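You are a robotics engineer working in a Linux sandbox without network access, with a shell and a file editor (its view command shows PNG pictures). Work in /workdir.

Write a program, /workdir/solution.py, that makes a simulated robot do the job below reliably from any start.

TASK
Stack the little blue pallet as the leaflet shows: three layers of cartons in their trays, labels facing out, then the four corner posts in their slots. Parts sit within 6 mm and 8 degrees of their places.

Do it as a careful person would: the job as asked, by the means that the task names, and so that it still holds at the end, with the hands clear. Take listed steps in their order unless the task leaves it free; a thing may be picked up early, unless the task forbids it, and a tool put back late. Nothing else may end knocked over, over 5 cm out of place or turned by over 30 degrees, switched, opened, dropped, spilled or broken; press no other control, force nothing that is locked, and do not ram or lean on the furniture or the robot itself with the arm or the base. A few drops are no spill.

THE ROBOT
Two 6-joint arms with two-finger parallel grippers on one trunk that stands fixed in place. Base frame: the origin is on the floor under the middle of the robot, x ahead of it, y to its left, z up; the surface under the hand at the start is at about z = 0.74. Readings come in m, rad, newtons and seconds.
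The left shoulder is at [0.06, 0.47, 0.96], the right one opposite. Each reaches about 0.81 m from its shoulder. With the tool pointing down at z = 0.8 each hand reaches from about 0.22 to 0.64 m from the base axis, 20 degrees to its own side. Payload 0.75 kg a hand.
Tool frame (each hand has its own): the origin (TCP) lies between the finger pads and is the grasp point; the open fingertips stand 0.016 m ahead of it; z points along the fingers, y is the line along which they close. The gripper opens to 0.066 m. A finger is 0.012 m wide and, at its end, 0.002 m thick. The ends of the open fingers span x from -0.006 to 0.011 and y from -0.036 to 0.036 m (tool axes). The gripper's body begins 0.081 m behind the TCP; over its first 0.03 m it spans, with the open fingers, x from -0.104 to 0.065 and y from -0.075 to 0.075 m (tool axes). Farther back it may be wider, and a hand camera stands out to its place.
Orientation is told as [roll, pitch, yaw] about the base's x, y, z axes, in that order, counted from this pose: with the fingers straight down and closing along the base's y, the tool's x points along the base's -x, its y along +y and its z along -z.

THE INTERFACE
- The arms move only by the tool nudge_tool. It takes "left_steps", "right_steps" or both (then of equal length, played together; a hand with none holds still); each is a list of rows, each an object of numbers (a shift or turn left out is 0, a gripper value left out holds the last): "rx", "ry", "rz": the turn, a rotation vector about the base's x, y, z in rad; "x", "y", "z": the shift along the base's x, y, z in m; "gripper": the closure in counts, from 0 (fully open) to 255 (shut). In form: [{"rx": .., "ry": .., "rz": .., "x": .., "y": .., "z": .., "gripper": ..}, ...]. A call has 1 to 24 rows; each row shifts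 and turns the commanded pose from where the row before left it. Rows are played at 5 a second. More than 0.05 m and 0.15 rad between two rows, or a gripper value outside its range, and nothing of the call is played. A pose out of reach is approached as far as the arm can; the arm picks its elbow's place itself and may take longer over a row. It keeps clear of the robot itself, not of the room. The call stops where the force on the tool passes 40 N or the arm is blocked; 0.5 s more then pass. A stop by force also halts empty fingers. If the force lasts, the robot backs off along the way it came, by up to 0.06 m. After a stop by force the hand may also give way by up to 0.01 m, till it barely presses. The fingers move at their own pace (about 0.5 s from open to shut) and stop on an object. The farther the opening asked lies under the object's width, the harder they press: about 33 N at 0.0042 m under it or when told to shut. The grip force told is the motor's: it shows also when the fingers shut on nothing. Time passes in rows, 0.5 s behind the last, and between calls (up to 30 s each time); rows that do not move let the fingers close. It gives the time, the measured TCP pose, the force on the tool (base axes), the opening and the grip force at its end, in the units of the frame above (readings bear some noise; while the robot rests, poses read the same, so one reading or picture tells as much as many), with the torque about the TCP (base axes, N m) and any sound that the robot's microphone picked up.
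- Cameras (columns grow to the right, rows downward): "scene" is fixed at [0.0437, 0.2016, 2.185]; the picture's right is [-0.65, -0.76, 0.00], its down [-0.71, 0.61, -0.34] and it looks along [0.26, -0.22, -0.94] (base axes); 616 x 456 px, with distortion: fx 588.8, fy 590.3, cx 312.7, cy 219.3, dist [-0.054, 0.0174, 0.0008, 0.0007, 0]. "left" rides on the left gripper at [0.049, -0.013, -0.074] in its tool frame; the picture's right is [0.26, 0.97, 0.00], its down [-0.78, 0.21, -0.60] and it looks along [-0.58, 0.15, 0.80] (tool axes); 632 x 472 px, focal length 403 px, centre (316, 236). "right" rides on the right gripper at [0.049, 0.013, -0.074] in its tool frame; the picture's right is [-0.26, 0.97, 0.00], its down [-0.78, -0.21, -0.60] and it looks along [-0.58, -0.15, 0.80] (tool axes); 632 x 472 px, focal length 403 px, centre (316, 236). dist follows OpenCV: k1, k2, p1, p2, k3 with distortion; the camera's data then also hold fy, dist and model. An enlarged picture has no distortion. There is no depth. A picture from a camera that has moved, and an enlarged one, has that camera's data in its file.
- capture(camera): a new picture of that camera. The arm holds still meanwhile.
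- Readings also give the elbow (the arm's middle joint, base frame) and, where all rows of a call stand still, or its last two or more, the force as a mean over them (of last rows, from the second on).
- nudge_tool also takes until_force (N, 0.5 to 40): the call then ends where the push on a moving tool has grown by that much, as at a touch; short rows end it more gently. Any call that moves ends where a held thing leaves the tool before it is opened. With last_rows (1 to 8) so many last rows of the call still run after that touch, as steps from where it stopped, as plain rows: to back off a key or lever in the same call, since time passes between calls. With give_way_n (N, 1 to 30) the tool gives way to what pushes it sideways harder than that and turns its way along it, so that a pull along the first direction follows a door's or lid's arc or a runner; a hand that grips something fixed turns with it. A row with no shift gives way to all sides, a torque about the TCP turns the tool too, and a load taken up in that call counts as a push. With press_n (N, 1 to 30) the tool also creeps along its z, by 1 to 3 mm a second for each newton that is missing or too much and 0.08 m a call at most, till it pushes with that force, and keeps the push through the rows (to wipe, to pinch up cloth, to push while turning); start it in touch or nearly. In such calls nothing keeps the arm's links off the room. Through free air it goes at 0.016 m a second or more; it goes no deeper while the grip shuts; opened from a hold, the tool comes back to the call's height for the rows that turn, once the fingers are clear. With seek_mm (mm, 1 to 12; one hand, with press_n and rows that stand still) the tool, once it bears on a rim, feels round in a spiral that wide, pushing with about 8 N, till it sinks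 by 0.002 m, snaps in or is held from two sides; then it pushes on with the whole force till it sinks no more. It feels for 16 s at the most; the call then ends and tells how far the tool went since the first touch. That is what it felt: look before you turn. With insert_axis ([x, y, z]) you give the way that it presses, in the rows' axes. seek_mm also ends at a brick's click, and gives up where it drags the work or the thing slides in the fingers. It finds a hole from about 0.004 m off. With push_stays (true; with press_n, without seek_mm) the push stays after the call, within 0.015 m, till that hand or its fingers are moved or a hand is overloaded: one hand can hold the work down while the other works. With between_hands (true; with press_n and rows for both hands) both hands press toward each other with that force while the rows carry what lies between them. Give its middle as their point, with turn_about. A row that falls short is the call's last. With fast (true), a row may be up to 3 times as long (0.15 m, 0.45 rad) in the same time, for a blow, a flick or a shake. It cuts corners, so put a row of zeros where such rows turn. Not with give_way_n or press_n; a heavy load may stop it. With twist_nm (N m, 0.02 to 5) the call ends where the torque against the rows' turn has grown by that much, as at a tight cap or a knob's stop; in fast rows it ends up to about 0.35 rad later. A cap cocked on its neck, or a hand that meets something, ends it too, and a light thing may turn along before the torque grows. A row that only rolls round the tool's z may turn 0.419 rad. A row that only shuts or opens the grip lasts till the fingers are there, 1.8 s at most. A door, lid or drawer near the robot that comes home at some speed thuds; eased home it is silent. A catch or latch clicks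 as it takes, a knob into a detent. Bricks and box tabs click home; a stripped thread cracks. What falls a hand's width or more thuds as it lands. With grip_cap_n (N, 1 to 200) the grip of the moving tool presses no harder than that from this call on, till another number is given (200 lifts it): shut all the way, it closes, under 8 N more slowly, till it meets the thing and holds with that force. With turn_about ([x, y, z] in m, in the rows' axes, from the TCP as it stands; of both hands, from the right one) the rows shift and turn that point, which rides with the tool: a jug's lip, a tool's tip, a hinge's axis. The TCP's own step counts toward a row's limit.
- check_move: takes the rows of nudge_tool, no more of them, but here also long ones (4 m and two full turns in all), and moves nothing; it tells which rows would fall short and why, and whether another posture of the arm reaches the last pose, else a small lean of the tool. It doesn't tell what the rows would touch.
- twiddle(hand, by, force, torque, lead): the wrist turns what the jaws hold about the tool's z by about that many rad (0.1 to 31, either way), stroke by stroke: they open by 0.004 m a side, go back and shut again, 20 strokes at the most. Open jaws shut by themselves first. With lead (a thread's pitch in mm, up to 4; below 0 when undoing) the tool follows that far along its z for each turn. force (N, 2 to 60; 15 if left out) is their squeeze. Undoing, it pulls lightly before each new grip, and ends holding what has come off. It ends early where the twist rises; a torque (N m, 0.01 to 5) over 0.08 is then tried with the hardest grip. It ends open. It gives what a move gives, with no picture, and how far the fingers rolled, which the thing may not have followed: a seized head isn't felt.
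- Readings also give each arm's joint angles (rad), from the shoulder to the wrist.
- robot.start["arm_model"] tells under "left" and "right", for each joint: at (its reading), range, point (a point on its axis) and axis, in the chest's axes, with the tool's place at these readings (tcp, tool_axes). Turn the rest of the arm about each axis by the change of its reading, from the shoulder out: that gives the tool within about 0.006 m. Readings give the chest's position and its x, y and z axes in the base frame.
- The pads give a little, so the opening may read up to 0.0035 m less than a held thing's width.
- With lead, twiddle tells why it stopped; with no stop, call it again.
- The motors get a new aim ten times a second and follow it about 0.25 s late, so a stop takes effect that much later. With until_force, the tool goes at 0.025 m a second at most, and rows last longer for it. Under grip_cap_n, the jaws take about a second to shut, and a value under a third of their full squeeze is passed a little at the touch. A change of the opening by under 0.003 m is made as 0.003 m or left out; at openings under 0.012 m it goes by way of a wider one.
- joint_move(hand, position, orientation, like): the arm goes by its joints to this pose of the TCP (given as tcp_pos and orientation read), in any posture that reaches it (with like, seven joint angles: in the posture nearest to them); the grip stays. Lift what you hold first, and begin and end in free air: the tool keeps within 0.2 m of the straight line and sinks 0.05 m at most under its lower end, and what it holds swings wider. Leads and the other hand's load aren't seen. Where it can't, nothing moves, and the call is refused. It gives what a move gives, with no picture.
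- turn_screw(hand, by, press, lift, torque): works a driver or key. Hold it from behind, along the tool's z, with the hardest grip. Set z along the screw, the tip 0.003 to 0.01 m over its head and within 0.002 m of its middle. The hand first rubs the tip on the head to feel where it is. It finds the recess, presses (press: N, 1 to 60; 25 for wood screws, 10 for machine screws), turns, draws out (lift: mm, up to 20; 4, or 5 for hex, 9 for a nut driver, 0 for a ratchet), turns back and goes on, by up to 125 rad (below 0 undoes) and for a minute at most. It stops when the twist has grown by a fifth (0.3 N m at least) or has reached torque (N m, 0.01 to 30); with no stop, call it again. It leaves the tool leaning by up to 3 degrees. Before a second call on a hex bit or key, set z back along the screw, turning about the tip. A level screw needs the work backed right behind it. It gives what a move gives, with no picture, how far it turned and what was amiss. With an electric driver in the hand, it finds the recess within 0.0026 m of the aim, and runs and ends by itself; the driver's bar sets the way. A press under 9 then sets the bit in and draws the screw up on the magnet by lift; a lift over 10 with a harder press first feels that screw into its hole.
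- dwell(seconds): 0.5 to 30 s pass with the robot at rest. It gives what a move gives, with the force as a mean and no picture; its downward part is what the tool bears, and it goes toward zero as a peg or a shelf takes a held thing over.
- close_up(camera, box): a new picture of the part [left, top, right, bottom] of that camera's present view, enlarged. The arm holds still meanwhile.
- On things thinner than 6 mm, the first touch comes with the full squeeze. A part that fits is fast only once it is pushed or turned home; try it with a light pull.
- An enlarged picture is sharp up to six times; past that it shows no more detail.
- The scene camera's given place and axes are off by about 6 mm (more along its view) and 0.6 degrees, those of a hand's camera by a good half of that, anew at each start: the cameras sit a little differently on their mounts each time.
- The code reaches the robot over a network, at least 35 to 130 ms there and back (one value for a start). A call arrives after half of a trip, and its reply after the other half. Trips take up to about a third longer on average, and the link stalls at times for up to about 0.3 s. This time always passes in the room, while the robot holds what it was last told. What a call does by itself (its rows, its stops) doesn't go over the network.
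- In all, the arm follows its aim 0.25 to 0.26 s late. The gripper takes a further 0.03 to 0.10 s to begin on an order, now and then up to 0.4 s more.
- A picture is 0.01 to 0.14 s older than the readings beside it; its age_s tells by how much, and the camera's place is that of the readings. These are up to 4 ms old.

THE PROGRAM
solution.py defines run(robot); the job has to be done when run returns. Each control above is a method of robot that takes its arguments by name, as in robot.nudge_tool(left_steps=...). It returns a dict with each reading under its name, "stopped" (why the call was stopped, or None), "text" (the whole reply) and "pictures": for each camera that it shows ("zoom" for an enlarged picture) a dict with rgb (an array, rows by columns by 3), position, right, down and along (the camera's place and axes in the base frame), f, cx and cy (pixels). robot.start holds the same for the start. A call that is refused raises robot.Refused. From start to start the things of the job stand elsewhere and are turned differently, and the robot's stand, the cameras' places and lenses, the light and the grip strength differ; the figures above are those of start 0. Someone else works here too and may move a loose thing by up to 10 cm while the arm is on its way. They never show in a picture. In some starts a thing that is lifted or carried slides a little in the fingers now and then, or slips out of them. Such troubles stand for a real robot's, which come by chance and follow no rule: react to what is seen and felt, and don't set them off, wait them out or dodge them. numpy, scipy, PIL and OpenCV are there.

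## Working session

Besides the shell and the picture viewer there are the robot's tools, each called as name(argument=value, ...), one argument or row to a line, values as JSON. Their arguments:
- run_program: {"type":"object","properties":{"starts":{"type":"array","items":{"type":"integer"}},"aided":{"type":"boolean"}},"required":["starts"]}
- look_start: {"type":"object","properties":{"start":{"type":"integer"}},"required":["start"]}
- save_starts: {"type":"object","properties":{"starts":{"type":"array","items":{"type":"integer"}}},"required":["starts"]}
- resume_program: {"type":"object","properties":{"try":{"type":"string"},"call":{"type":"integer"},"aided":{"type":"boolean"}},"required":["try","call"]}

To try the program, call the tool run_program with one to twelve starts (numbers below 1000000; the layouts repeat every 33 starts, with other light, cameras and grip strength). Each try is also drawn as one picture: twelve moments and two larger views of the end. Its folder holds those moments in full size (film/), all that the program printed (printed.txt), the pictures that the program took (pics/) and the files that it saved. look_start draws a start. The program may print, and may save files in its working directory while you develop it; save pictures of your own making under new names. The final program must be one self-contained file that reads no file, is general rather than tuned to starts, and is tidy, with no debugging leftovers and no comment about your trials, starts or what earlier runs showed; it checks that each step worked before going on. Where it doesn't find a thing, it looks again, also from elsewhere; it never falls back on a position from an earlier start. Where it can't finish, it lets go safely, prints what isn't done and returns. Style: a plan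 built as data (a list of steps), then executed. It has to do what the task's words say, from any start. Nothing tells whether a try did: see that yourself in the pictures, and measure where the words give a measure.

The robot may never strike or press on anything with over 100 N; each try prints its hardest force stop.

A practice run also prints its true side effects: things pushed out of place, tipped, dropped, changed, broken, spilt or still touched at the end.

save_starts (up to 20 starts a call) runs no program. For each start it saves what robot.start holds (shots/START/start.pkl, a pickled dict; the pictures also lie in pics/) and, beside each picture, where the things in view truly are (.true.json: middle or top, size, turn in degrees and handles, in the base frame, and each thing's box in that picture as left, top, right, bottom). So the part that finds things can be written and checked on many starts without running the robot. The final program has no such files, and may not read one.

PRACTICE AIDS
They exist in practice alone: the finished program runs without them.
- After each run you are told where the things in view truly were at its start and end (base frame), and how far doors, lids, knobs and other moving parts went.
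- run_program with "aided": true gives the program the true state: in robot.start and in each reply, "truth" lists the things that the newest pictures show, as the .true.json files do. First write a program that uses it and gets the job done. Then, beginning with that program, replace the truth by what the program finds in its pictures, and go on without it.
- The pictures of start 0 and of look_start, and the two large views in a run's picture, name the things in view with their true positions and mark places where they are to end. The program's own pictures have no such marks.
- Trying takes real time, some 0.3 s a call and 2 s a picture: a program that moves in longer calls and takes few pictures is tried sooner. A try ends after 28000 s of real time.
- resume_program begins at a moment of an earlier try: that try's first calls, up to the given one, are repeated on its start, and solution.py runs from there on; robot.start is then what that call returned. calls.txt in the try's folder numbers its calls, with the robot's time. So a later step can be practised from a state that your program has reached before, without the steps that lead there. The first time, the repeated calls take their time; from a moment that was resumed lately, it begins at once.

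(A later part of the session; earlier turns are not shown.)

run_program(
  starts=[2100,2103,2106,2109,2112,2115,2118,2121,2124,2127,2130,2134],
  aided=true,
)

```text
start 2100: the program ran to its end; ended at 71 s after 34 calls; force stops 0; side effects: none; picture: runs/027_start2100/film.png
truly, at the start (base frame, m): model pallet middle [0.513, 0.037, 0.755], turned 88.0 degrees; layer tray middle [0.628, 0.232, 0.747], turned -80.0 degrees; small carton middle [0.661, 0.064, 0.76], turned 96.0 degrees; small carton middle [0.329, -0.056, 0.76], turned -105.0 degrees; small carton middle [0.429, 0.505, 0.76], turned 84.0 degrees; small carton middle [0.347, 0.509, 0.76], turned 75.0 degrees; layer tray middle [0.588, -0.146, 0.747], turned -89.0 degrees; small carton middle [0.338, -0.178, 0.76], turned -86.0 degrees; small carton middle [0.427, -0.372, 0.76], turned 171.0 degrees; small carton middle [0.436, -0.273, 0.76], turned -14.0 degrees; small carton middle [0.533, -0.5, 0.76], turned -59.0 degrees; layer tray middle [0.642, 0.475, 0.747], turned -17.0 degrees; small carton middle [0.445, 0.392, 0.76], turned -125.0 degrees; small carton middle [0.324, 0.092, 0.76], turned 81.0 degrees; small carton middle [0.475, 0.223, 0.76], turned -73.0 degrees; small carton middle [0.356, 0.208, 0.76], turned -89.0 degrees
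truly, at the end (base frame, m): model pallet middle [0.513, 0.037, 0.755], turned 88.0 degrees; layer tray middle [0.628, 0.232, 0.747], turned -80.0 degrees; small carton middle [0.661, 0.064, 0.76], turned 96.0 degrees; small carton middle [0.329, -0.056, 0.76], turned -105.0 degrees; small carton middle [0.429, 0.505, 0.76], turned 84.0 degrees; small carton middle [0.347, 0.509, 0.76], turned 75.0 degrees; layer tray middle [0.588, -0.146, 0.747], turned -89.0 degrees; small carton middle [0.338, -0.178, 0.76], turned -86.0 degrees; small carton middle [0.427, -0.372, 0.76], turned 171.0 degrees; small carton middle [0.436, -0.273, 0.76], turned -14.0 degrees; small carton middle [0.533, -0.5, 0.76], turned -59.0 degrees; layer tray middle [0.642, 0.475, 0.747], turned -17.0 degrees; small carton middle [0.445, 0.392, 0.76], turned -125.0 degrees; small carton middle [0.324, 0.092, 0.76], turned 81.0 degrees; small carton middle [0.475, 0.223, 0.76], turned -73.0 degrees; small carton middle [0.356, 0.208, 0.76], turned -89.0 degrees
 = arm.photograph()
  File "solution.py", line 1056, in photograph
    view.classify(self.mat_tint)
    ~~~~~~~~~~~~~^^^^^^^^^^^^^^^
  File "solution.py", line 2385, in classify
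    with open('snaps.pkl','ab') as f: _pk.dump((v._n,_zl.compress(_pk.dumps(dict(s=snapshot(c),cam=cam,pic=p,hidden=v.hidden,mat=mat,truth=_STATE['truth'])),1)),f)
                                                                  ~~~~~~~~~^^^^^^^^^^^^^^^^^^^^^^^^^^^^^^^^^^^^^^^^^^^^^^^^^^^^^^^^^^^^^^^^^^^^^^^^^^^^^^^^^
_pickle.PicklingError: Can't pickle <class '<run_path>.Grasp'>: import of module '<run_path>' failed

real 60 s, cpu 13 s, 16 pictures

start 2103: the program ran to its end; ended at 73 s after 33 calls; force stops 0; side effects: none; picture: runs/027_start2103/film.png
truly, at the start (base frame, m): model pallet middle [0.565, -0.02, 0.755], turned 103.0 degrees; layer tray middle [0.535, 0.168, 0.747], turned -90.0 degrees; small carton middle [0.402, -0.201, 0.76], turned 180.0 degrees; small carton middle [0.389, -0.002, 0.76], turned 94.0 degrees; small carton middle [0.471, 0.382, 0.76], turned 93.0 degrees; small carton middle [0.334, 0.331, 0.76], turned -18.0 degrees; layer tray middle [0.584, -0.22, 0.747], turned -12.0 degrees; small carton middle [0.427, -0.343, 0.76], turned 104.0 degrees; small carton middle [0.432, -0.539, 0.76], turned 56.0 degrees; small carton middle [0.405, -0.437, 0.76], turned -177.0 degrees; small carton middle [0.329, -0.32, 0.76], turned 38.0 degrees; layer tray middle [0.731, 0.319, 0.747], turned -174.0 degrees; small carton middle [0.403, 0.212, 0.76], turned -93.0 degrees; small carton middle [0.312, 0.224, 0.76], turned -163.0 degrees; small carton middle [0.318, -0.095, 0.76], turned 95.0 degrees; small carton middle [0.345, 0.106, 0.76], turned -123.0 degrees
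truly, at the end (base frame, m): model pallet middle [0.565, -0.02, 0.755], turned 103.0 degrees; layer tray middle [0.535, 0.168, 0.747], turned -90.0 degrees; small carton middle [0.402, -0.201, 0.76], turned 180.0 degrees; small carton middle [0.389, -0.002, 0.76], turned 94.0 degrees; small carton middle [0.471, 0.382, 0.76], turned 93.0 degrees; small carton middle [0.334, 0.331, 0.76], turned -18.0 degrees; layer tray middle [0.584, -0.22, 0.747], turned -12.0 degrees; small carton middle [0.427, -0.343, 0.76], turned 104.0 degrees; small carton middle [0.432, -0.539, 0.76], turned 56.0 degrees; small carton middle [0.405, -0.437, 0.76], turned -177.0 degrees; small carton middle [0.329, -0.32, 0.76], turned 38.0 degrees; layer tray middle [0.731, 0.319, 0.747], turned -174.0 degrees; small carton middle [0.403, 0.212, 0.76], turned -93.0 degrees; small carton middle [0.312, 0.224, 0.76], turned -163.0 degrees; small carton middle [0.318, -0.095, 0.76], turned 95.0 degrees; small carton middle [0.345, 0.106, 0.76], turned -123.0 degrees
 = arm.photograph()
  File "solution.py", line 1056, in photograph
    view.classify(self.mat_tint)
    ~~~~~~~~~~~~~^^^^^^^^^^^^^^^
  File "solution.py", line 2385, in classify
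    with open('snaps.pkl','ab') as f: _pk.dump((v._n,_zl.compress(_pk.dumps(dict(s=snapshot(c),cam=cam,pic=p,hidden=v.hidden,mat=mat,truth=_STATE['truth'])),1)),f)
                                                                  ~~~~~~~~~^^^^^^^^^^^^^^^^^^^^^^^^^^^^^^^^^^^^^^^^^^^^^^^^^^^^^^^^^^^^^^^^^^^^^^^^^^^^^^^^^
_pickle.PicklingError: Can't pickle <class '<run_path>.Grasp'>: import of module '<run_path>' failed

real 62 s, cpu 13 s, 16 pictures

start 2106: the program ran to its end; ended at 85 s after 40 calls; force stops 0; side effects: none; picture: runs/027_start2106/film.png
truly, at the start (base frame, m): model pallet middle [0.585, -0.033, 0.755], turned -1.0 degrees; layer tray middle [0.605, 0.173, 0.747], turned -169.0 degrees; small carton middle [0.396, -0.177, 0.76], turned -112.0 degrees; small carton middle [0.378, -0.351, 0.76], turned -49.0 degrees; small carton middle [0.421, 0.371, 0.76], turned -66.0 degrees; small carton middle [0.303, 0.421, 0.76], turned 63.0 degrees; layer tray middle [0.57, -0.212, 0.747], turned -90.0 degrees; small carton middle [0.429, -0.477, 0.76], turned 124.0 degrees; small carton middle [0.328, -0.498, 0.76], turned -79.0 degrees; small carton middle [0.402, -0.074, 0.76], turned 23.0 degrees; small carton middle [0.568, -0.502, 0.76], turned 161.0 degrees; layer tray middle [0.602, 0.402, 0.747], turned 102.0 degrees; small carton middle [0.329, 0.153, 0.76], turned -74.0 degrees; small carton middle [0.381, 0.029, 0.76], turned -5.0 degrees; small carton middle [0.411, 0.174, 0.76], turned -87.0 degrees; small carton middle [0.417, 0.281, 0.76], turned -1.0 degrees
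truly, at the end (base frame, m): model pallet middle [0.585, -0.033, 0.755], turned -1.0 degrees; layer tray middle [0.605, 0.173, 0.747], turned -169.0 degrees; small carton middle [0.396, -0.177, 0.76], turned -112.0 degrees; small carton middle [0.378, -0.351, 0.76], turned -49.0 degrees; small carton middle [0.303, 0.421, 0.76], turned 63.0 degrees; layer tray middle [0.57, -0.212, 0.747], turned -90.0 degrees; small carton middle [0.429, -0.477, 0.76], turned 124.0 degrees; small carton middle [0.328, -0.498, 0.76], turned -79.0 degrees; small carton middle [0.402, -0.074, 0.76], turned 23.0 degrees; small carton middle [0.568, -0.502, 0.76], turned 161.0 degrees; layer tray middle [0.602, 0.402, 0.747], turned 102.0 degrees; small carton middle [0.329, 0.153, 0.76], turned -74.0 degrees; small carton middle [0.381, 0.029, 0.76], turned -5.0 degrees; small carton middle [0.411, 0.174, 0.76], turned -87.0 degrees; small carton middle [0.417, 0.281, 0.76], turned -1.0 degrees; corner post middle [0.665, -0.418, 0.832], turned -114.0 degrees
 = arm.photograph()
  File "solution.py", line 1056, in photograph
    view.classify(self.mat_tint)
    ~~~~~~~~~~~~~^^^^^^^^^^^^^^^
  File "solution.py", line 2385, in classify
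    with open('snaps.pkl','ab') as f: _pk.dump((v._n,_zl.compress(_pk.dumps(dict(s=snapshot(c),cam=cam,pic=p,hidden=v.hidden,mat=mat,truth=_STATE['truth'])),1)),f)
                                                                  ~~~~~~~~~^^^^^^^^^^^^^^^^^^^^^^^^^^^^^^^^^^^^^^^^^^^^^^^^^^^^^^^^^^^^^^^^^^^^^^^^^^^^^^^^^
_pickle.PicklingError: Can't pickle <class '<run_path>.Grasp'>: import of module '<run_path>' failed

real 74 s, cpu 19 s, 20 pictures

start 2109: the program ran to its end; ended at 77 s after 35 calls; force stops 0; side effects: none; picture: runs/027_start2109/film.png
truly, at the start (base frame, m): model pallet middle [0.487, 0.08, 0.755], turned -88.0 degrees; layer tray middle [0.598, 0.277, 0.747], turned -82.0 degrees; small carton middle [0.32, 0.135, 0.76], turned 3.0 degrees; small carton middle [0.313, 0.027, 0.76], turned 74.0 degrees; small carton middle [0.386, 0.493, 0.76], turned -90.0 degrees; small carton middle [0.313, 0.496, 0.76], turned 103.0 degrees; layer tray middle [0.596, -0.13, 0.747], turned -165.0 degrees; small carton middle [0.407, -0.405, 0.76], turned -6.0 degrees; small carton middle [0.605, -0.428, 0.76], turned 141.0 degrees; small carton middle [0.437, -0.262, 0.76], turned -155.0 degrees; small carton middle [0.386, -0.139, 0.76], turned 0.0 degrees; layer tray middle [0.582, 0.483, 0.747], turned -50.0 degrees; small carton middle [0.42, 0.364, 0.76], turned -96.0 degrees; small carton middle [0.319, 0.388, 0.76], turned 94.0 degrees; small carton middle [0.653, 0.081, 0.76], turned 81.0 degrees; small carton middle [0.325, 0.251, 0.76], turned 99.0 degrees
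truly, at the end (base frame, m): model pallet middle [0.487, 0.08, 0.755], turned -88.0 degrees; layer tray middle [0.598, 0.277, 0.747], turned -82.0 degrees; small carton middle [0.32, 0.135, 0.76], turned 3.0 degrees; small carton middle [0.313, 0.027, 0.76], turned 74.0 degrees; small carton middle [0.386, 0.493, 0.76], turned -90.0 degrees; small carton middle [0.313, 0.496, 0.76], turned 103.0 degrees; layer tray middle [0.596, -0.13, 0.747], turned -165.0 degrees; small carton middle [0.407, -0.405, 0.76], turned -6.0 degrees; small carton middle [0.605, -0.428, 0.76], turned 141.0 degrees; small carton middle [0.437, -0.262, 0.76], turned -155.0 degrees; small carton middle [0.386, -0.139, 0.76], turned 0.0 degrees; layer tray middle [0.582, 0.483, 0.747], turned -50.0 degrees; small carton middle [0.42, 0.364, 0.76], turned -96.0 degrees; small carton middle [0.319, 0.388, 0.76], turned 94.0 degrees; small carton middle [0.653, 0.081, 0.76], turned 81.0 degrees; small carton middle [0.325, 0.251, 0.76], turned 99.0 degrees
 = arm.photograph()
  File "solution.py", line 1056, in photograph
    view.classify(self.mat_tint)
    ~~~~~~~~~~~~~^^^^^^^^^^^^^^^
  File "solution.py", line 2385, in classify
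    with open('snaps.pkl','ab') as f: _pk.dump((v._n,_zl.compress(_pk.dumps(dict(s=snapshot(c),cam=cam,pic=p,hidden=v.hidden,mat=mat,truth=_STATE['truth'])),1)),f)
                                                                  ~~~~~~~~~^^^^^^^^^^^^^^^^^^^^^^^^^^^^^^^^^^^^^^^^^^^^^^^^^^^^^^^^^^^^^^^^^^^^^^^^^^^^^^^^^
_pickle.PicklingError: Can't pickle <class '<run_path>.Grasp'>: import of module '<run_path>' failed

real 77 s, cpu 14 s, 16 pictures

start 2112: the program ran to its end; ended at 70 s after 34 calls; force stops 0; side effects: none; picture: runs/027_start2112/film.png
truly, at the start (base frame, m): model pallet middle [0.54, -0.07, 0.755], turned -82.0 degrees; layer tray middle [0.611, 0.117, 0.747], turned -87.0 degrees; small carton middle [0.345, -0.119, 0.76], turned -36.0 degrees; small carton middle [0.387, -0.233, 0.76], turned 163.0 degrees; small carton middle [0.519, 0.348, 0.76], turned 160.0 degrees; small carton middle [0.409, 0.369, 0.76], turned 113.0 degrees; layer tray middle [0.608, -0.282, 0.747], turned -97.0 degrees; small carton middle [0.757, -0.388, 0.76], turned -106.0 degrees; small carton middle [0.372, -0.463, 0.76], turned -20.0 degrees; small carton middle [0.479, -0.249, 0.76], turned 87.0 degrees; small carton middle [0.412, -0.362, 0.76], turned -136.0 degrees; layer tray middle [0.667, 0.344, 0.747], turned -92.0 degrees; small carton middle [0.462, 0.217, 0.76], turned -63.0 degrees; small carton middle [0.34, -0.021, 0.76], turned 6.0 degrees; small carton middle [0.462, 0.09, 0.76], turned -100.0 degrees; small carton middle [0.376, 0.085, 0.76], turned 115.0 degrees
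truly, at the end (base frame, m): model pallet middle [0.54, -0.07, 0.755], turned -82.0 degrees; layer tray middle [0.611, 0.117, 0.747], turned -87.0 degrees; small carton middle [0.345, -0.119, 0.76], turned -36.0 degrees; small carton middle [0.387, -0.233, 0.76], turned 163.0 degrees; small carton middle [0.519, 0.348, 0.76], turned 160.0 degrees; small carton middle [0.409, 0.369, 0.76], turned 113.0 degrees; layer tray middle [0.608, -0.282, 0.747], turned -97.0 degrees; small carton middle [0.757, -0.388, 0.76], turned -106.0 degrees; small carton middle [0.372, -0.463, 0.76], turned -20.0 degrees; small carton middle [0.479, -0.249, 0.76], turned 87.0 degrees; small carton middle [0.412, -0.362, 0.76], turned -136.0 degrees; layer tray middle [0.667, 0.344, 0.747], turned -92.0 degrees; small carton middle [0.462, 0.217, 0.76], turned -63.0 degrees; small carton middle [0.34, -0.021, 0.76], turned 6.0 degrees; small carton middle [0.462, 0.09, 0.76], turned -100.0 degrees; small carton middle [0.376, 0.085, 0.76], turned 115.0 degrees
 = arm.photograph()
  File "solution.py", line 1056, in photograph
    view.classify(self.mat_tint)
    ~~~~~~~~~~~~~^^^^^^^^^^^^^^^
  File "solution.py", line 2385, in classify
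    with open('snaps.pkl','ab') as f: _pk.dump((v._n,_zl.compress(_pk.dumps(dict(s=snapshot(c),cam=cam,pic=p,hidden=v.hidden,mat=mat,truth=_STATE['truth'])),1)),f)
                                                                  ~~~~~~~~~^^^^^^^^^^^^^^^^^^^^^^^^^^^^^^^^^^^^^^^^^^^^^^^^^^^^^^^^^^^^^^^^^^^^^^^^^^^^^^^^^
_pickle.PicklingError: Can't pickle <class '<run_path>.Grasp'>: import of module '<run_path>' failed

real 75 s, cpu 13 s, 16 pictures

start 2115: the program ran to its end; ended at 79 s after 34 calls; force stops 0; side effects: none; picture: runs/027_start2115/film.png
truly, at the start (base frame, m): model pallet middle [0.472, 0.022, 0.755], turned -89.0 degrees; layer tray middle [0.555, 0.249, 0.747], turned -94.0 degrees; small carton middle [0.426, -0.142, 0.76], turned -83.0 degrees; small carton middle [0.306, -0.123, 0.76], turned -45.0 degrees; small carton middle [0.431, 0.493, 0.76], turned -79.0 degrees; small carton middle [0.326, 0.433, 0.76], turned 96.0 degrees; layer tray middle [0.579, -0.176, 0.747], turned -102.0 degrees; small carton middle [0.663, -0.339, 0.76], turned -170.0 degrees; small carton middle [0.398, -0.391, 0.76], turned -177.0 degrees; small carton middle [0.424, -0.275, 0.76], turned -81.0 degrees; small carton middle [0.298, -0.263, 0.76], turned -81.0 degrees; layer tray middle [0.575, 0.453, 0.747], turned 175.0 degrees; small carton middle [0.399, 0.316, 0.76], turned -91.0 degrees; small carton middle [0.313, 0.035, 0.76], turned -50.0 degrees; small carton middle [0.419, 0.172, 0.76], turned -95.0 degrees; small carton middle [0.324, 0.167, 0.76], turned 117.0 degrees
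truly, at the end (base frame, m): model pallet middle [0.472, 0.022, 0.755], turned -89.0 degrees; layer tray middle [0.555, 0.249, 0.747], turned -94.0 degrees; small carton middle [0.426, -0.142, 0.76], turned -83.0 degrees; small carton middle [0.306, -0.123, 0.76], turned -45.0 degrees; small carton middle [0.431, 0.493, 0.76], turned -79.0 degrees; small carton middle [0.326, 0.433, 0.76], turned 96.0 degrees; layer tray middle [0.579, -0.176, 0.747], turned -102.0 degrees; small carton middle [0.663, -0.339, 0.76], turned -170.0 degrees; small carton middle [0.398, -0.391, 0.76], turned -177.0 degrees; small carton middle [0.424, -0.275, 0.76], turned -81.0 degrees; small carton middle [0.298, -0.263, 0.76], turned -81.0 degrees; layer tray middle [0.575, 0.453, 0.747], turned 175.0 degrees; small carton middle [0.399, 0.316, 0.76], turned -91.0 degrees; small carton middle [0.313, 0.035, 0.76], turned -50.0 degrees; small carton middle [0.419, 0.172, 0.76], turned -95.0 degrees; small carton middle [0.324, 0.167, 0.76], turned 117.0 degrees
 = arm.photograph()
  File "solution.py", line 1056, in photograph
    view.classify(self.mat_tint)
    ~~~~~~~~~~~~~^^^^^^^^^^^^^^^
  File "solution.py", line 2385, in classify
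    with open('snaps.pkl','ab') as f: _pk.dump((v._n,_zl.compress(_pk.dumps(dict(s=snapshot(c),cam=cam,pic=p,hidden=v.hidden,mat=mat,truth=_STATE['truth'])),1)),f)
                                                                  ~~~~~~~~~^^^^^^^^^^^^^^^^^^^^^^^^^^^^^^^^^^^^^^^^^^^^^^^^^^^^^^^^^^^^^^^^^^^^^^^^^^^^^^^^^
_pickle.PicklingError: Can't pickle <class '<run_path>.Grasp'>: import of module '<run_path>' failed

real 80 s, cpu 13 s, 16 pictures

start 2118: the program ran to its end; ended at 79 s after 37 calls; force stops 0; side effects: none; picture: runs/027_start2118/film.png
truly, at the start (base frame, m): model pallet middle [0.583, 0.018, 0.755], turned -81.0 degrees; layer tray middle [0.596, 0.233, 0.747], turned -94.0 degrees; small carton middle [0.404, -0.1, 0.76], turned -112.0 degrees; small carton middle [0.429, -0.214, 0.76], turned 112.0 degrees; small carton middle [0.453, 0.482, 0.76], turned 66.0 degrees; small carton middle [0.36, 0.459, 0.76], turned -99.0 degrees; layer tray middle [0.604, -0.17, 0.747], turned -96.0 degrees; small carton middle [0.46, -0.31, 0.76], turned -12.0 degrees; small carton middle [0.348, -0.404, 0.76], turned 170.0 degrees; small carton middle [0.76, -0.233, 0.76], turned -116.0 degrees; small carton middle [0.73, -0.412, 0.76], turned -158.0 degrees; layer tray middle [0.688, 0.413, 0.747], turned -92.0 degrees; small carton middle [0.496, 0.367, 0.76], turned 84.0 degrees; small carton middle [0.4, 0.019, 0.76], turned 137.0 degrees; small carton middle [0.471, 0.224, 0.76], turned -100.0 degrees; small carton middle [0.375, 0.18, 0.76], turned 156.0 degrees
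truly, at the end (base frame, m): model pallet middle [0.583, 0.018, 0.755], turned -81.0 degrees; layer tray middle [0.596, 0.233, 0.747], turned -94.0 degrees; small carton middle [0.404, -0.1, 0.76], turned -112.0 degrees; small carton middle [0.429, -0.214, 0.76], turned 112.0 degrees; small carton middle [0.453, 0.482, 0.76], turned 66.0 degrees; small carton middle [0.36, 0.459, 0.76], turned -99.0 degrees; layer tray middle [0.604, -0.17, 0.747], turned -96.0 degrees; small carton middle [0.46, -0.31, 0.76], turned -12.0 degrees; small carton middle [0.348, -0.404, 0.76], turned 170.0 degrees; small carton middle [0.76, -0.233, 0.76], turned -116.0 degrees; small carton middle [0.73, -0.412, 0.76], turned -158.0 degrees; layer tray middle [0.688, 0.413, 0.747], turned -92.0 degrees; small carton middle [0.496, 0.367, 0.76], turned 84.0 degrees; small carton middle [0.4, 0.019, 0.76], turned 137.0 degrees; small carton middle [0.471, 0.224, 0.76], turned -100.0 degrees; small carton middle [0.375, 0.18, 0.76], turned 156.0 degrees
 = arm.photograph()
  File "solution.py", line 1056, in photograph
    view.classify(self.mat_tint)
    ~~~~~~~~~~~~~^^^^^^^^^^^^^^^
  File "solution.py", line 2385, in classify
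    with open('snaps.pkl','ab') as f: _pk.dump((v._n,_zl.compress(_pk.dumps(dict(s=snapshot(c),cam=cam,pic=p,hidden=v.hidden,mat=mat,truth=_STATE['truth'])),1)),f)
                                                                  ~~~~~~~~~^^^^^^^^^^^^^^^^^^^^^^^^^^^^^^^^^^^^^^^^^^^^^^^^^^^^^^^^^^^^^^^^^^^^^^^^^^^^^^^^^
_pickle.PicklingError: Can't pickle <class '<run_path>.Grasp'>: import of module '<run_path>' failed

real 78 s, cpu 12 s, 16 pictures

start 2121: the program ran to its end; ended at 73 s after 33 calls; force stops 0; side effects: none; picture: runs/027_start2121/film.png
truly, at the start (base frame, m): model pallet middle [0.567, -0.092, 0.755], turned -177.0 degrees; layer tray middle [0.624, 0.137, 0.747], turned -76.0 degrees; small carton middle [0.426, -0.023, 0.76], turned 77.0 degrees; small carton middle [0.404, -0.159, 0.76], turned 112.0 degrees; small carton middle [0.479, 0.369, 0.76], turned -96.0 degrees; small carton middle [0.356, 0.334, 0.76], turned 75.0 degrees; layer tray middle [0.588, -0.307, 0.747], turned -75.0 degrees; small carton middle [0.652, -0.498, 0.76], turned 152.0 degrees; small carton middle [0.38, -0.473, 0.76], turned -120.0 degrees; small carton middle [0.457, -0.345, 0.76], turned 98.0 degrees; small carton middle [0.365, -0.365, 0.76], turned 173.0 degrees; layer tray middle [0.626, 0.373, 0.747], turned -94.0 degrees; small carton middle [0.435, 0.193, 0.76], turned -103.0 degrees; small carton middle [0.341, 0.217, 0.76], turned -171.0 degrees; small carton middle [0.333, 0.103, 0.76], turned 76.0 degrees; small carton middle [0.464, 0.078, 0.76], turned 6.0 degrees
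truly, at the end (base frame, m): model pallet middle [0.567, -0.092, 0.755], turned -177.0 degrees; layer tray middle [0.624, 0.137, 0.747], turned -76.0 degrees; small carton middle [0.426, -0.023, 0.76], turned 77.0 degrees; small carton middle [0.404, -0.159, 0.76], turned 112.0 degrees; small carton middle [0.479, 0.369, 0.76], turned -96.0 degrees; small carton middle [0.356, 0.334, 0.76], turned 75.0 degrees; layer tray middle [0.588, -0.307, 0.747], turned -75.0 degrees; small carton middle [0.652, -0.498, 0.76], turned 152.0 degrees; small carton middle [0.38, -0.473, 0.76], turned -120.0 degrees; small carton middle [0.457, -0.345, 0.76], turned 98.0 degrees; small carton middle [0.365, -0.365, 0.76], turned 173.0 degrees; layer tray middle [0.626, 0.373, 0.747], turned -94.0 degrees; small carton middle [0.435, 0.193, 0.76], turned -103.0 degrees; small carton middle [0.341, 0.217, 0.76], turned -171.0 degrees; small carton middle [0.333, 0.103, 0.76], turned 76.0 degrees; small carton middle [0.464, 0.078, 0.76], turned 6.0 degrees
 = arm.photograph()
  File "solution.py", line 1056, in photograph
    view.classify(self.mat_tint)
    ~~~~~~~~~~~~~^^^^^^^^^^^^^^^
  File "solution.py", line 2385, in classify
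    with open('snaps.pkl','ab') as f: _pk.dump((v._n,_zl.compress(_pk.dumps(dict(s=snapshot(c),cam=cam,pic=p,hidden=v.hidden,mat=mat,truth=_STATE['truth'])),1)),f)
                                                                  ~~~~~~~~~^^^^^^^^^^^^^^^^^^^^^^^^^^^^^^^^^^^^^^^^^^^^^^^^^^^^^^^^^^^^^^^^^^^^^^^^^^^^^^^^^
_pickle.PicklingError: Can't pickle <class '<run_path>.Grasp'>: import of module '<run_path>' failed

real 61 s, cpu 13 s, 16 pictures

start 2124: the program ran to its end; ended at 67 s after 33 calls; force stops 0; side effects: none; picture: runs/027_start2124/film.png
truly, at the start (base frame, m): model pallet middle [0.577, -0.054, 0.755], turned 96.0 degrees; layer tray middle [0.644, 0.159, 0.747], turned 1.0 degrees; small carton middle [0.481, -0.579, 0.76], turned 36.0 degrees; small carton middle [0.38, -0.14, 0.76], turned 47.0 degrees; small carton middle [0.453, 0.419, 0.76], turned -6.0 degrees; small carton middle [0.388, 0.326, 0.76], turned 101.0 degrees; layer tray middle [0.587, -0.259, 0.747], turned -77.0 degrees; small carton middle [0.471, -0.472, 0.76], turned -101.0 degrees; small carton middle [0.377, -0.462, 0.76], turned 10.0 degrees; small carton middle [0.443, -0.351, 0.76], turned -86.0 degrees; small carton middle [0.359, -0.276, 0.76], turned -90.0 degrees; layer tray middle [0.736, 0.367, 0.747], turned 18.0 degrees; small carton middle [0.471, 0.148, 0.76], turned 28.0 degrees; small carton middle [0.336, 0.213, 0.76], turned 118.0 degrees; small carton middle [0.421, -0.031, 0.76], turned 16.0 degrees; small carton middle [0.363, 0.079, 0.76], turned 131.0 degrees
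truly, at the end (base frame, m): model pallet middle [0.577, -0.054, 0.755], turned 96.0 degrees; layer tray middle [0.644, 0.159, 0.747], turned 1.0 degrees; small carton middle [0.481, -0.579, 0.76], turned 36.0 degrees; small carton middle [0.38, -0.14, 0.76], turned 47.0 degrees; small carton middle [0.453, 0.419, 0.76], turned -6.0 degrees; small carton middle [0.388, 0.326, 0.76], turned 101.0 degrees; layer tray middle [0.587, -0.259, 0.747], turned -77.0 degrees; small carton middle [0.471, -0.472, 0.76], turned -101.0 degrees; small carton middle [0.377, -0.462, 0.76], turned 10.0 degrees; small carton middle [0.443, -0.351, 0.76], turned -86.0 degrees; small carton middle [0.359, -0.276, 0.76], turned -90.0 degrees; layer tray middle [0.736, 0.367, 0.747], turned 18.0 degrees; small carton middle [0.471, 0.148, 0.76], turned 28.0 degrees; small carton middle [0.336, 0.213, 0.76], turned 118.0 degrees; small carton middle [0.421, -0.031, 0.76], turned 16.0 degrees; small carton middle [0.363, 0.079, 0.76], turned 131.0 degrees
 = arm.photograph()
  File "solution.py", line 1056, in photograph
    view.classify(self.mat_tint)
    ~~~~~~~~~~~~~^^^^^^^^^^^^^^^
  File "solution.py", line 2385, in classify
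    with open('snaps.pkl','ab') as f: _pk.dump((v._n,_zl.compress(_pk.dumps(dict(s=snapshot(c),cam=cam,pic=p,hidden=v.hidden,mat=mat,truth=_STATE['truth'])),1)),f)
                                                                  ~~~~~~~~~^^^^^^^^^^^^^^^^^^^^^^^^^^^^^^^^^^^^^^^^^^^^^^^^^^^^^^^^^^^^^^^^^^^^^^^^^^^^^^^^^
_pickle.PicklingError: Can't pickle <class '<run_path>.Grasp'>: import of module '<run_path>' failed

real 64 s, cpu 12 s, 16 pictures

start 2127: the program ran to its end; ended at 75 s after 35 calls; force stops 0; side effects: none; picture: runs/027_start2127/film.png
truly, at the start (base frame, m): model pallet middle [0.591, 0.029, 0.755], turned -103.0 degrees; layer tray middle [0.589, 0.224, 0.747], turned -91.0 degrees; small carton middle [0.455, -0.211, 0.76], turned 66.0 degrees; small carton middle [0.349, -0.151, 0.76], turned -27.0 degrees; small carton middle [0.514, 0.479, 0.76], turned 37.0 degrees; small carton middle [0.398, 0.476, 0.76], turned -73.0 degrees; layer tray middle [0.579, -0.169, 0.747], turned 0.0 degrees; small carton middle [0.466, -0.336, 0.76], turned 135.0 degrees; small carton middle [0.417, -0.449, 0.76], turned 167.0 degrees; small carton middle [0.351, -0.346, 0.76], turned -77.0 degrees; small carton middle [0.351, -0.247, 0.76], turned -20.0 degrees; layer tray middle [0.711, 0.452, 0.747], turned -174.0 degrees; small carton middle [0.426, 0.196, 0.76], turned -144.0 degrees; small carton middle [0.41, 0.367, 0.76], turned -27.0 degrees; small carton middle [0.357, -0.046, 0.76], turned 171.0 degrees; small carton middle [0.369, 0.059, 0.76], turned 3.0 degrees
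truly, at the end (base frame, m): model pallet middle [0.591, 0.029, 0.755], turned -103.0 degrees; layer tray middle [0.589, 0.224, 0.747], turned -91.0 degrees; small carton middle [0.455, -0.211, 0.76], turned 66.0 degrees; small carton middle [0.349, -0.151, 0.76], turned -27.0 degrees; small carton middle [0.514, 0.479, 0.76], turned 37.0 degrees; small carton middle [0.398, 0.476, 0.76], turned -73.0 degrees; layer tray middle [0.579, -0.169, 0.747], turned 0.0 degrees; small carton middle [0.466, -0.336, 0.76], turned 135.0 degrees; small carton middle [0.417, -0.449, 0.76], turned 167.0 degrees; small carton middle [0.351, -0.346, 0.76], turned -77.0 degrees; small carton middle [0.351, -0.247, 0.76], turned -20.0 degrees; layer tray middle [0.711, 0.452, 0.747], turned -174.0 degrees; small carton middle [0.426, 0.196, 0.76], turned -144.0 degrees; small carton middle [0.41, 0.367, 0.76], turned -27.0 degrees; small carton middle [0.357, -0.046, 0.76], turned 171.0 degrees; small carton middle [0.369, 0.059, 0.76], turned 3.0 degrees
 = arm.photograph()
  File "solution.py", line 1056, in photograph
    view.classify(self.mat_tint)
    ~~~~~~~~~~~~~^^^^^^^^^^^^^^^
  File "solution.py", line 2385, in classify
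    with open('snaps.pkl','ab') as f: _pk.dump((v._n,_zl.compress(_pk.dumps(dict(s=snapshot(c),cam=cam,pic=p,hidden=v.hidden,mat=mat,truth=_STATE['truth'])),1)),f)
                                                                  ~~~~~~~~~^^^^^^^^^^^^^^^^^^^^^^^^^^^^^^^^^^^^^^^^^^^^^^^^^^^^^^^^^^^^^^^^^^^^^^^^^^^^^^^^^
_pickle.PicklingError: Can't pickle <class '<run_path>.Grasp'>: import of module '<run_path>' failed

real 72 s, cpu 11 s, 16 pictures

start 2130: the program ran to its end; ended at 87 s after 35 calls; force stops 0; side effects: none; picture: runs/027_start2130/film.png
truly, at the start (base frame, m): model pallet middle [0.524, 0.081, 0.755], turned -87.0 degrees; layer tray middle [0.551, 0.289, 0.747], turned -77.0 degrees; small carton middle [0.428, -0.068, 0.76], turned -81.0 degrees; small carton middle [0.345, -0.048, 0.76], turned 60.0 degrees; small carton middle [0.323, 0.535, 0.76], turned 92.0 degrees; small carton middle [0.356, 0.441, 0.76], turned 175.0 degrees; layer tray middle [0.577, -0.121, 0.747], turned 140.0 degrees; small carton middle [0.716, -0.306, 0.76], turned 106.0 degrees; small carton middle [0.306, -0.192, 0.76], turned -107.0 degrees; small carton middle [0.525, -0.442, 0.76], turned -122.0 degrees; small carton middle [0.402, -0.202, 0.76], turned 124.0 degrees; layer tray middle [0.539, 0.534, 0.747], turned 160.0 degrees; small carton middle [0.395, 0.344, 0.76], turned -97.0 degrees; small carton middle [0.312, 0.351, 0.76], turned 68.0 degrees; small carton middle [0.373, 0.187, 0.76], turned -12.0 degrees; small carton middle [0.347, 0.066, 0.76], turned 10.0 degrees
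truly, at the end (base frame, m): model pallet middle [0.524, 0.081, 0.755], turned -87.0 degrees; layer tray middle [0.551, 0.289, 0.747], turned -77.0 degrees; small carton middle [0.428, -0.068, 0.76], turned -81.0 degrees; small carton middle [0.345, -0.048, 0.76], turned 60.0 degrees; small carton middle [0.323, 0.535, 0.76], turned 92.0 degrees; small carton middle [0.356, 0.441, 0.76], turned 175.0 degrees; layer tray middle [0.577, -0.121, 0.747], turned 140.0 degrees; small carton middle [0.716, -0.306, 0.76], turned 106.0 degrees; small carton middle [0.306, -0.192, 0.76], turned -107.0 degrees; small carton middle [0.525, -0.442, 0.76], turned -122.0 degrees; small carton middle [0.402, -0.202, 0.76], turned 124.0 degrees; layer tray middle [0.539, 0.534, 0.747], turned 160.0 degrees; small carton middle [0.395, 0.344, 0.76], turned -97.0 degrees; small carton middle [0.312, 0.351, 0.76], turned 68.0 degrees; small carton middle [0.373, 0.187, 0.76], turned -12.0 degrees; small carton middle [0.347, 0.066, 0.76], turned 10.0 degrees
 = arm.photograph()
  File "solution.py", line 1056, in photograph
    view.classify(self.mat_tint)
    ~~~~~~~~~~~~~^^^^^^^^^^^^^^^
  File "solution.py", line 2385, in classify
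    with open('snaps.pkl','ab') as f: _pk.dump((v._n,_zl.compress(_pk.dumps(dict(s=snapshot(c),cam=cam,pic=p,hidden=v.hidden,mat=mat,truth=_STATE['truth'])),1)),f)
                                                                  ~~~~~~~~~^^^^^^^^^^^^^^^^^^^^^^^^^^^^^^^^^^^^^^^^^^^^^^^^^^^^^^^^^^^^^^^^^^^^^^^^^^^^^^^^^
_pickle.PicklingError: Can't pickle <class '<run_path>.Grasp'>: import of module '<run_path>' failed

real 80 s, cpu 14 s, 16 pictures

start 2134: the program ran to its end; ended at 79 s after 35 calls; force stops 0; side effects: none; picture: runs/027_start2134/film.png
truly, at the start (base frame, m): model pallet middle [0.499, -0.112, 0.755], turned -96.0 degrees; layer tray middle [0.531, 0.09, 0.747], turned -94.0 degrees; small carton middle [0.31, -0.379, 0.76], turned 12.0 degrees; small carton middle [0.327, -0.174, 0.76], turned 39.0 degrees; small carton middle [0.476, 0.319, 0.76], turned -72.0 degrees; small carton middle [0.326, 0.05, 0.76], turned -35.0 degrees; layer tray middle [0.57, -0.319, 0.747], turned -92.0 degrees; small carton middle [0.683, -0.492, 0.76], turned -32.0 degrees; small carton middle [0.364, -0.564, 0.76], turned 150.0 degrees; small carton middle [0.408, -0.363, 0.76], turned -79.0 degrees; small carton middle [0.537, -0.599, 0.76], turned 72.0 degrees; layer tray middle [0.68, 0.273, 0.747], turned -164.0 degrees; small carton middle [0.416, 0.074, 0.76], turned -87.0 degrees; small carton middle [0.322, 0.153, 0.76], turned -16.0 degrees; small carton middle [0.38, 0.257, 0.76], turned -70.0 degrees; small carton middle [0.346, -0.064, 0.76], turned 133.0 degrees
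truly, at the end (base frame, m): model pallet middle [0.499, -0.112, 0.755], turned -96.0 degrees; layer tray middle [0.531, 0.09, 0.747], turned -94.0 degrees; small carton middle [0.31, -0.379, 0.76], turned 12.0 degrees; small carton middle [0.327, -0.174, 0.76], turned 39.0 degrees; small carton middle [0.476, 0.319, 0.76], turned -72.0 degrees; small carton middle [0.326, 0.05, 0.76], turned -35.0 degrees; layer tray middle [0.57, -0.319, 0.747], turned -92.0 degrees; small carton middle [0.683, -0.492, 0.76], turned -32.0 degrees; small carton middle [0.364, -0.564, 0.76], turned 150.0 degrees; small carton middle [0.408, -0.363, 0.76], turned -79.0 degrees; small carton middle [0.537, -0.599, 0.76], turned 72.0 degrees; layer tray middle [0.68, 0.273, 0.747], turned -164.0 degrees; small carton middle [0.416, 0.074, 0.76], turned -87.0 degrees; small carton middle [0.322, 0.153, 0.76], turned -16.0 degrees; small carton middle [0.38, 0.257, 0.76], turned -70.0 degrees; small carton middle [0.346, -0.064, 0.76], turned 133.0 degrees
 = arm.photograph()
  File "solution.py", line 1056, in photograph
    view.classify(self.mat_tint)
    ~~~~~~~~~~~~~^^^^^^^^^^^^^^^
  File "solution.py", line 2385, in classify
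    with open('snaps.pkl','ab') as f: _pk.dump((v._n,_zl.compress(_pk.dumps(dict(s=snapshot(c),cam=cam,pic=p,hidden=v.hidden,mat=mat,truth=_STATE['truth'])),1)),f)
                                                                  ~~~~~~~~~^^^^^^^^^^^^^^^^^^^^^^^^^^^^^^^^^^^^^^^^^^^^^^^^^^^^^^^^^^^^^^^^^^^^^^^^^^^^^^^^^
_pickle.PicklingError: Can't pickle <class '<run_path>.Grasp'>: import of module '<run_path>' failed

real 79 s, cpu 13 s, 16 pictures
```

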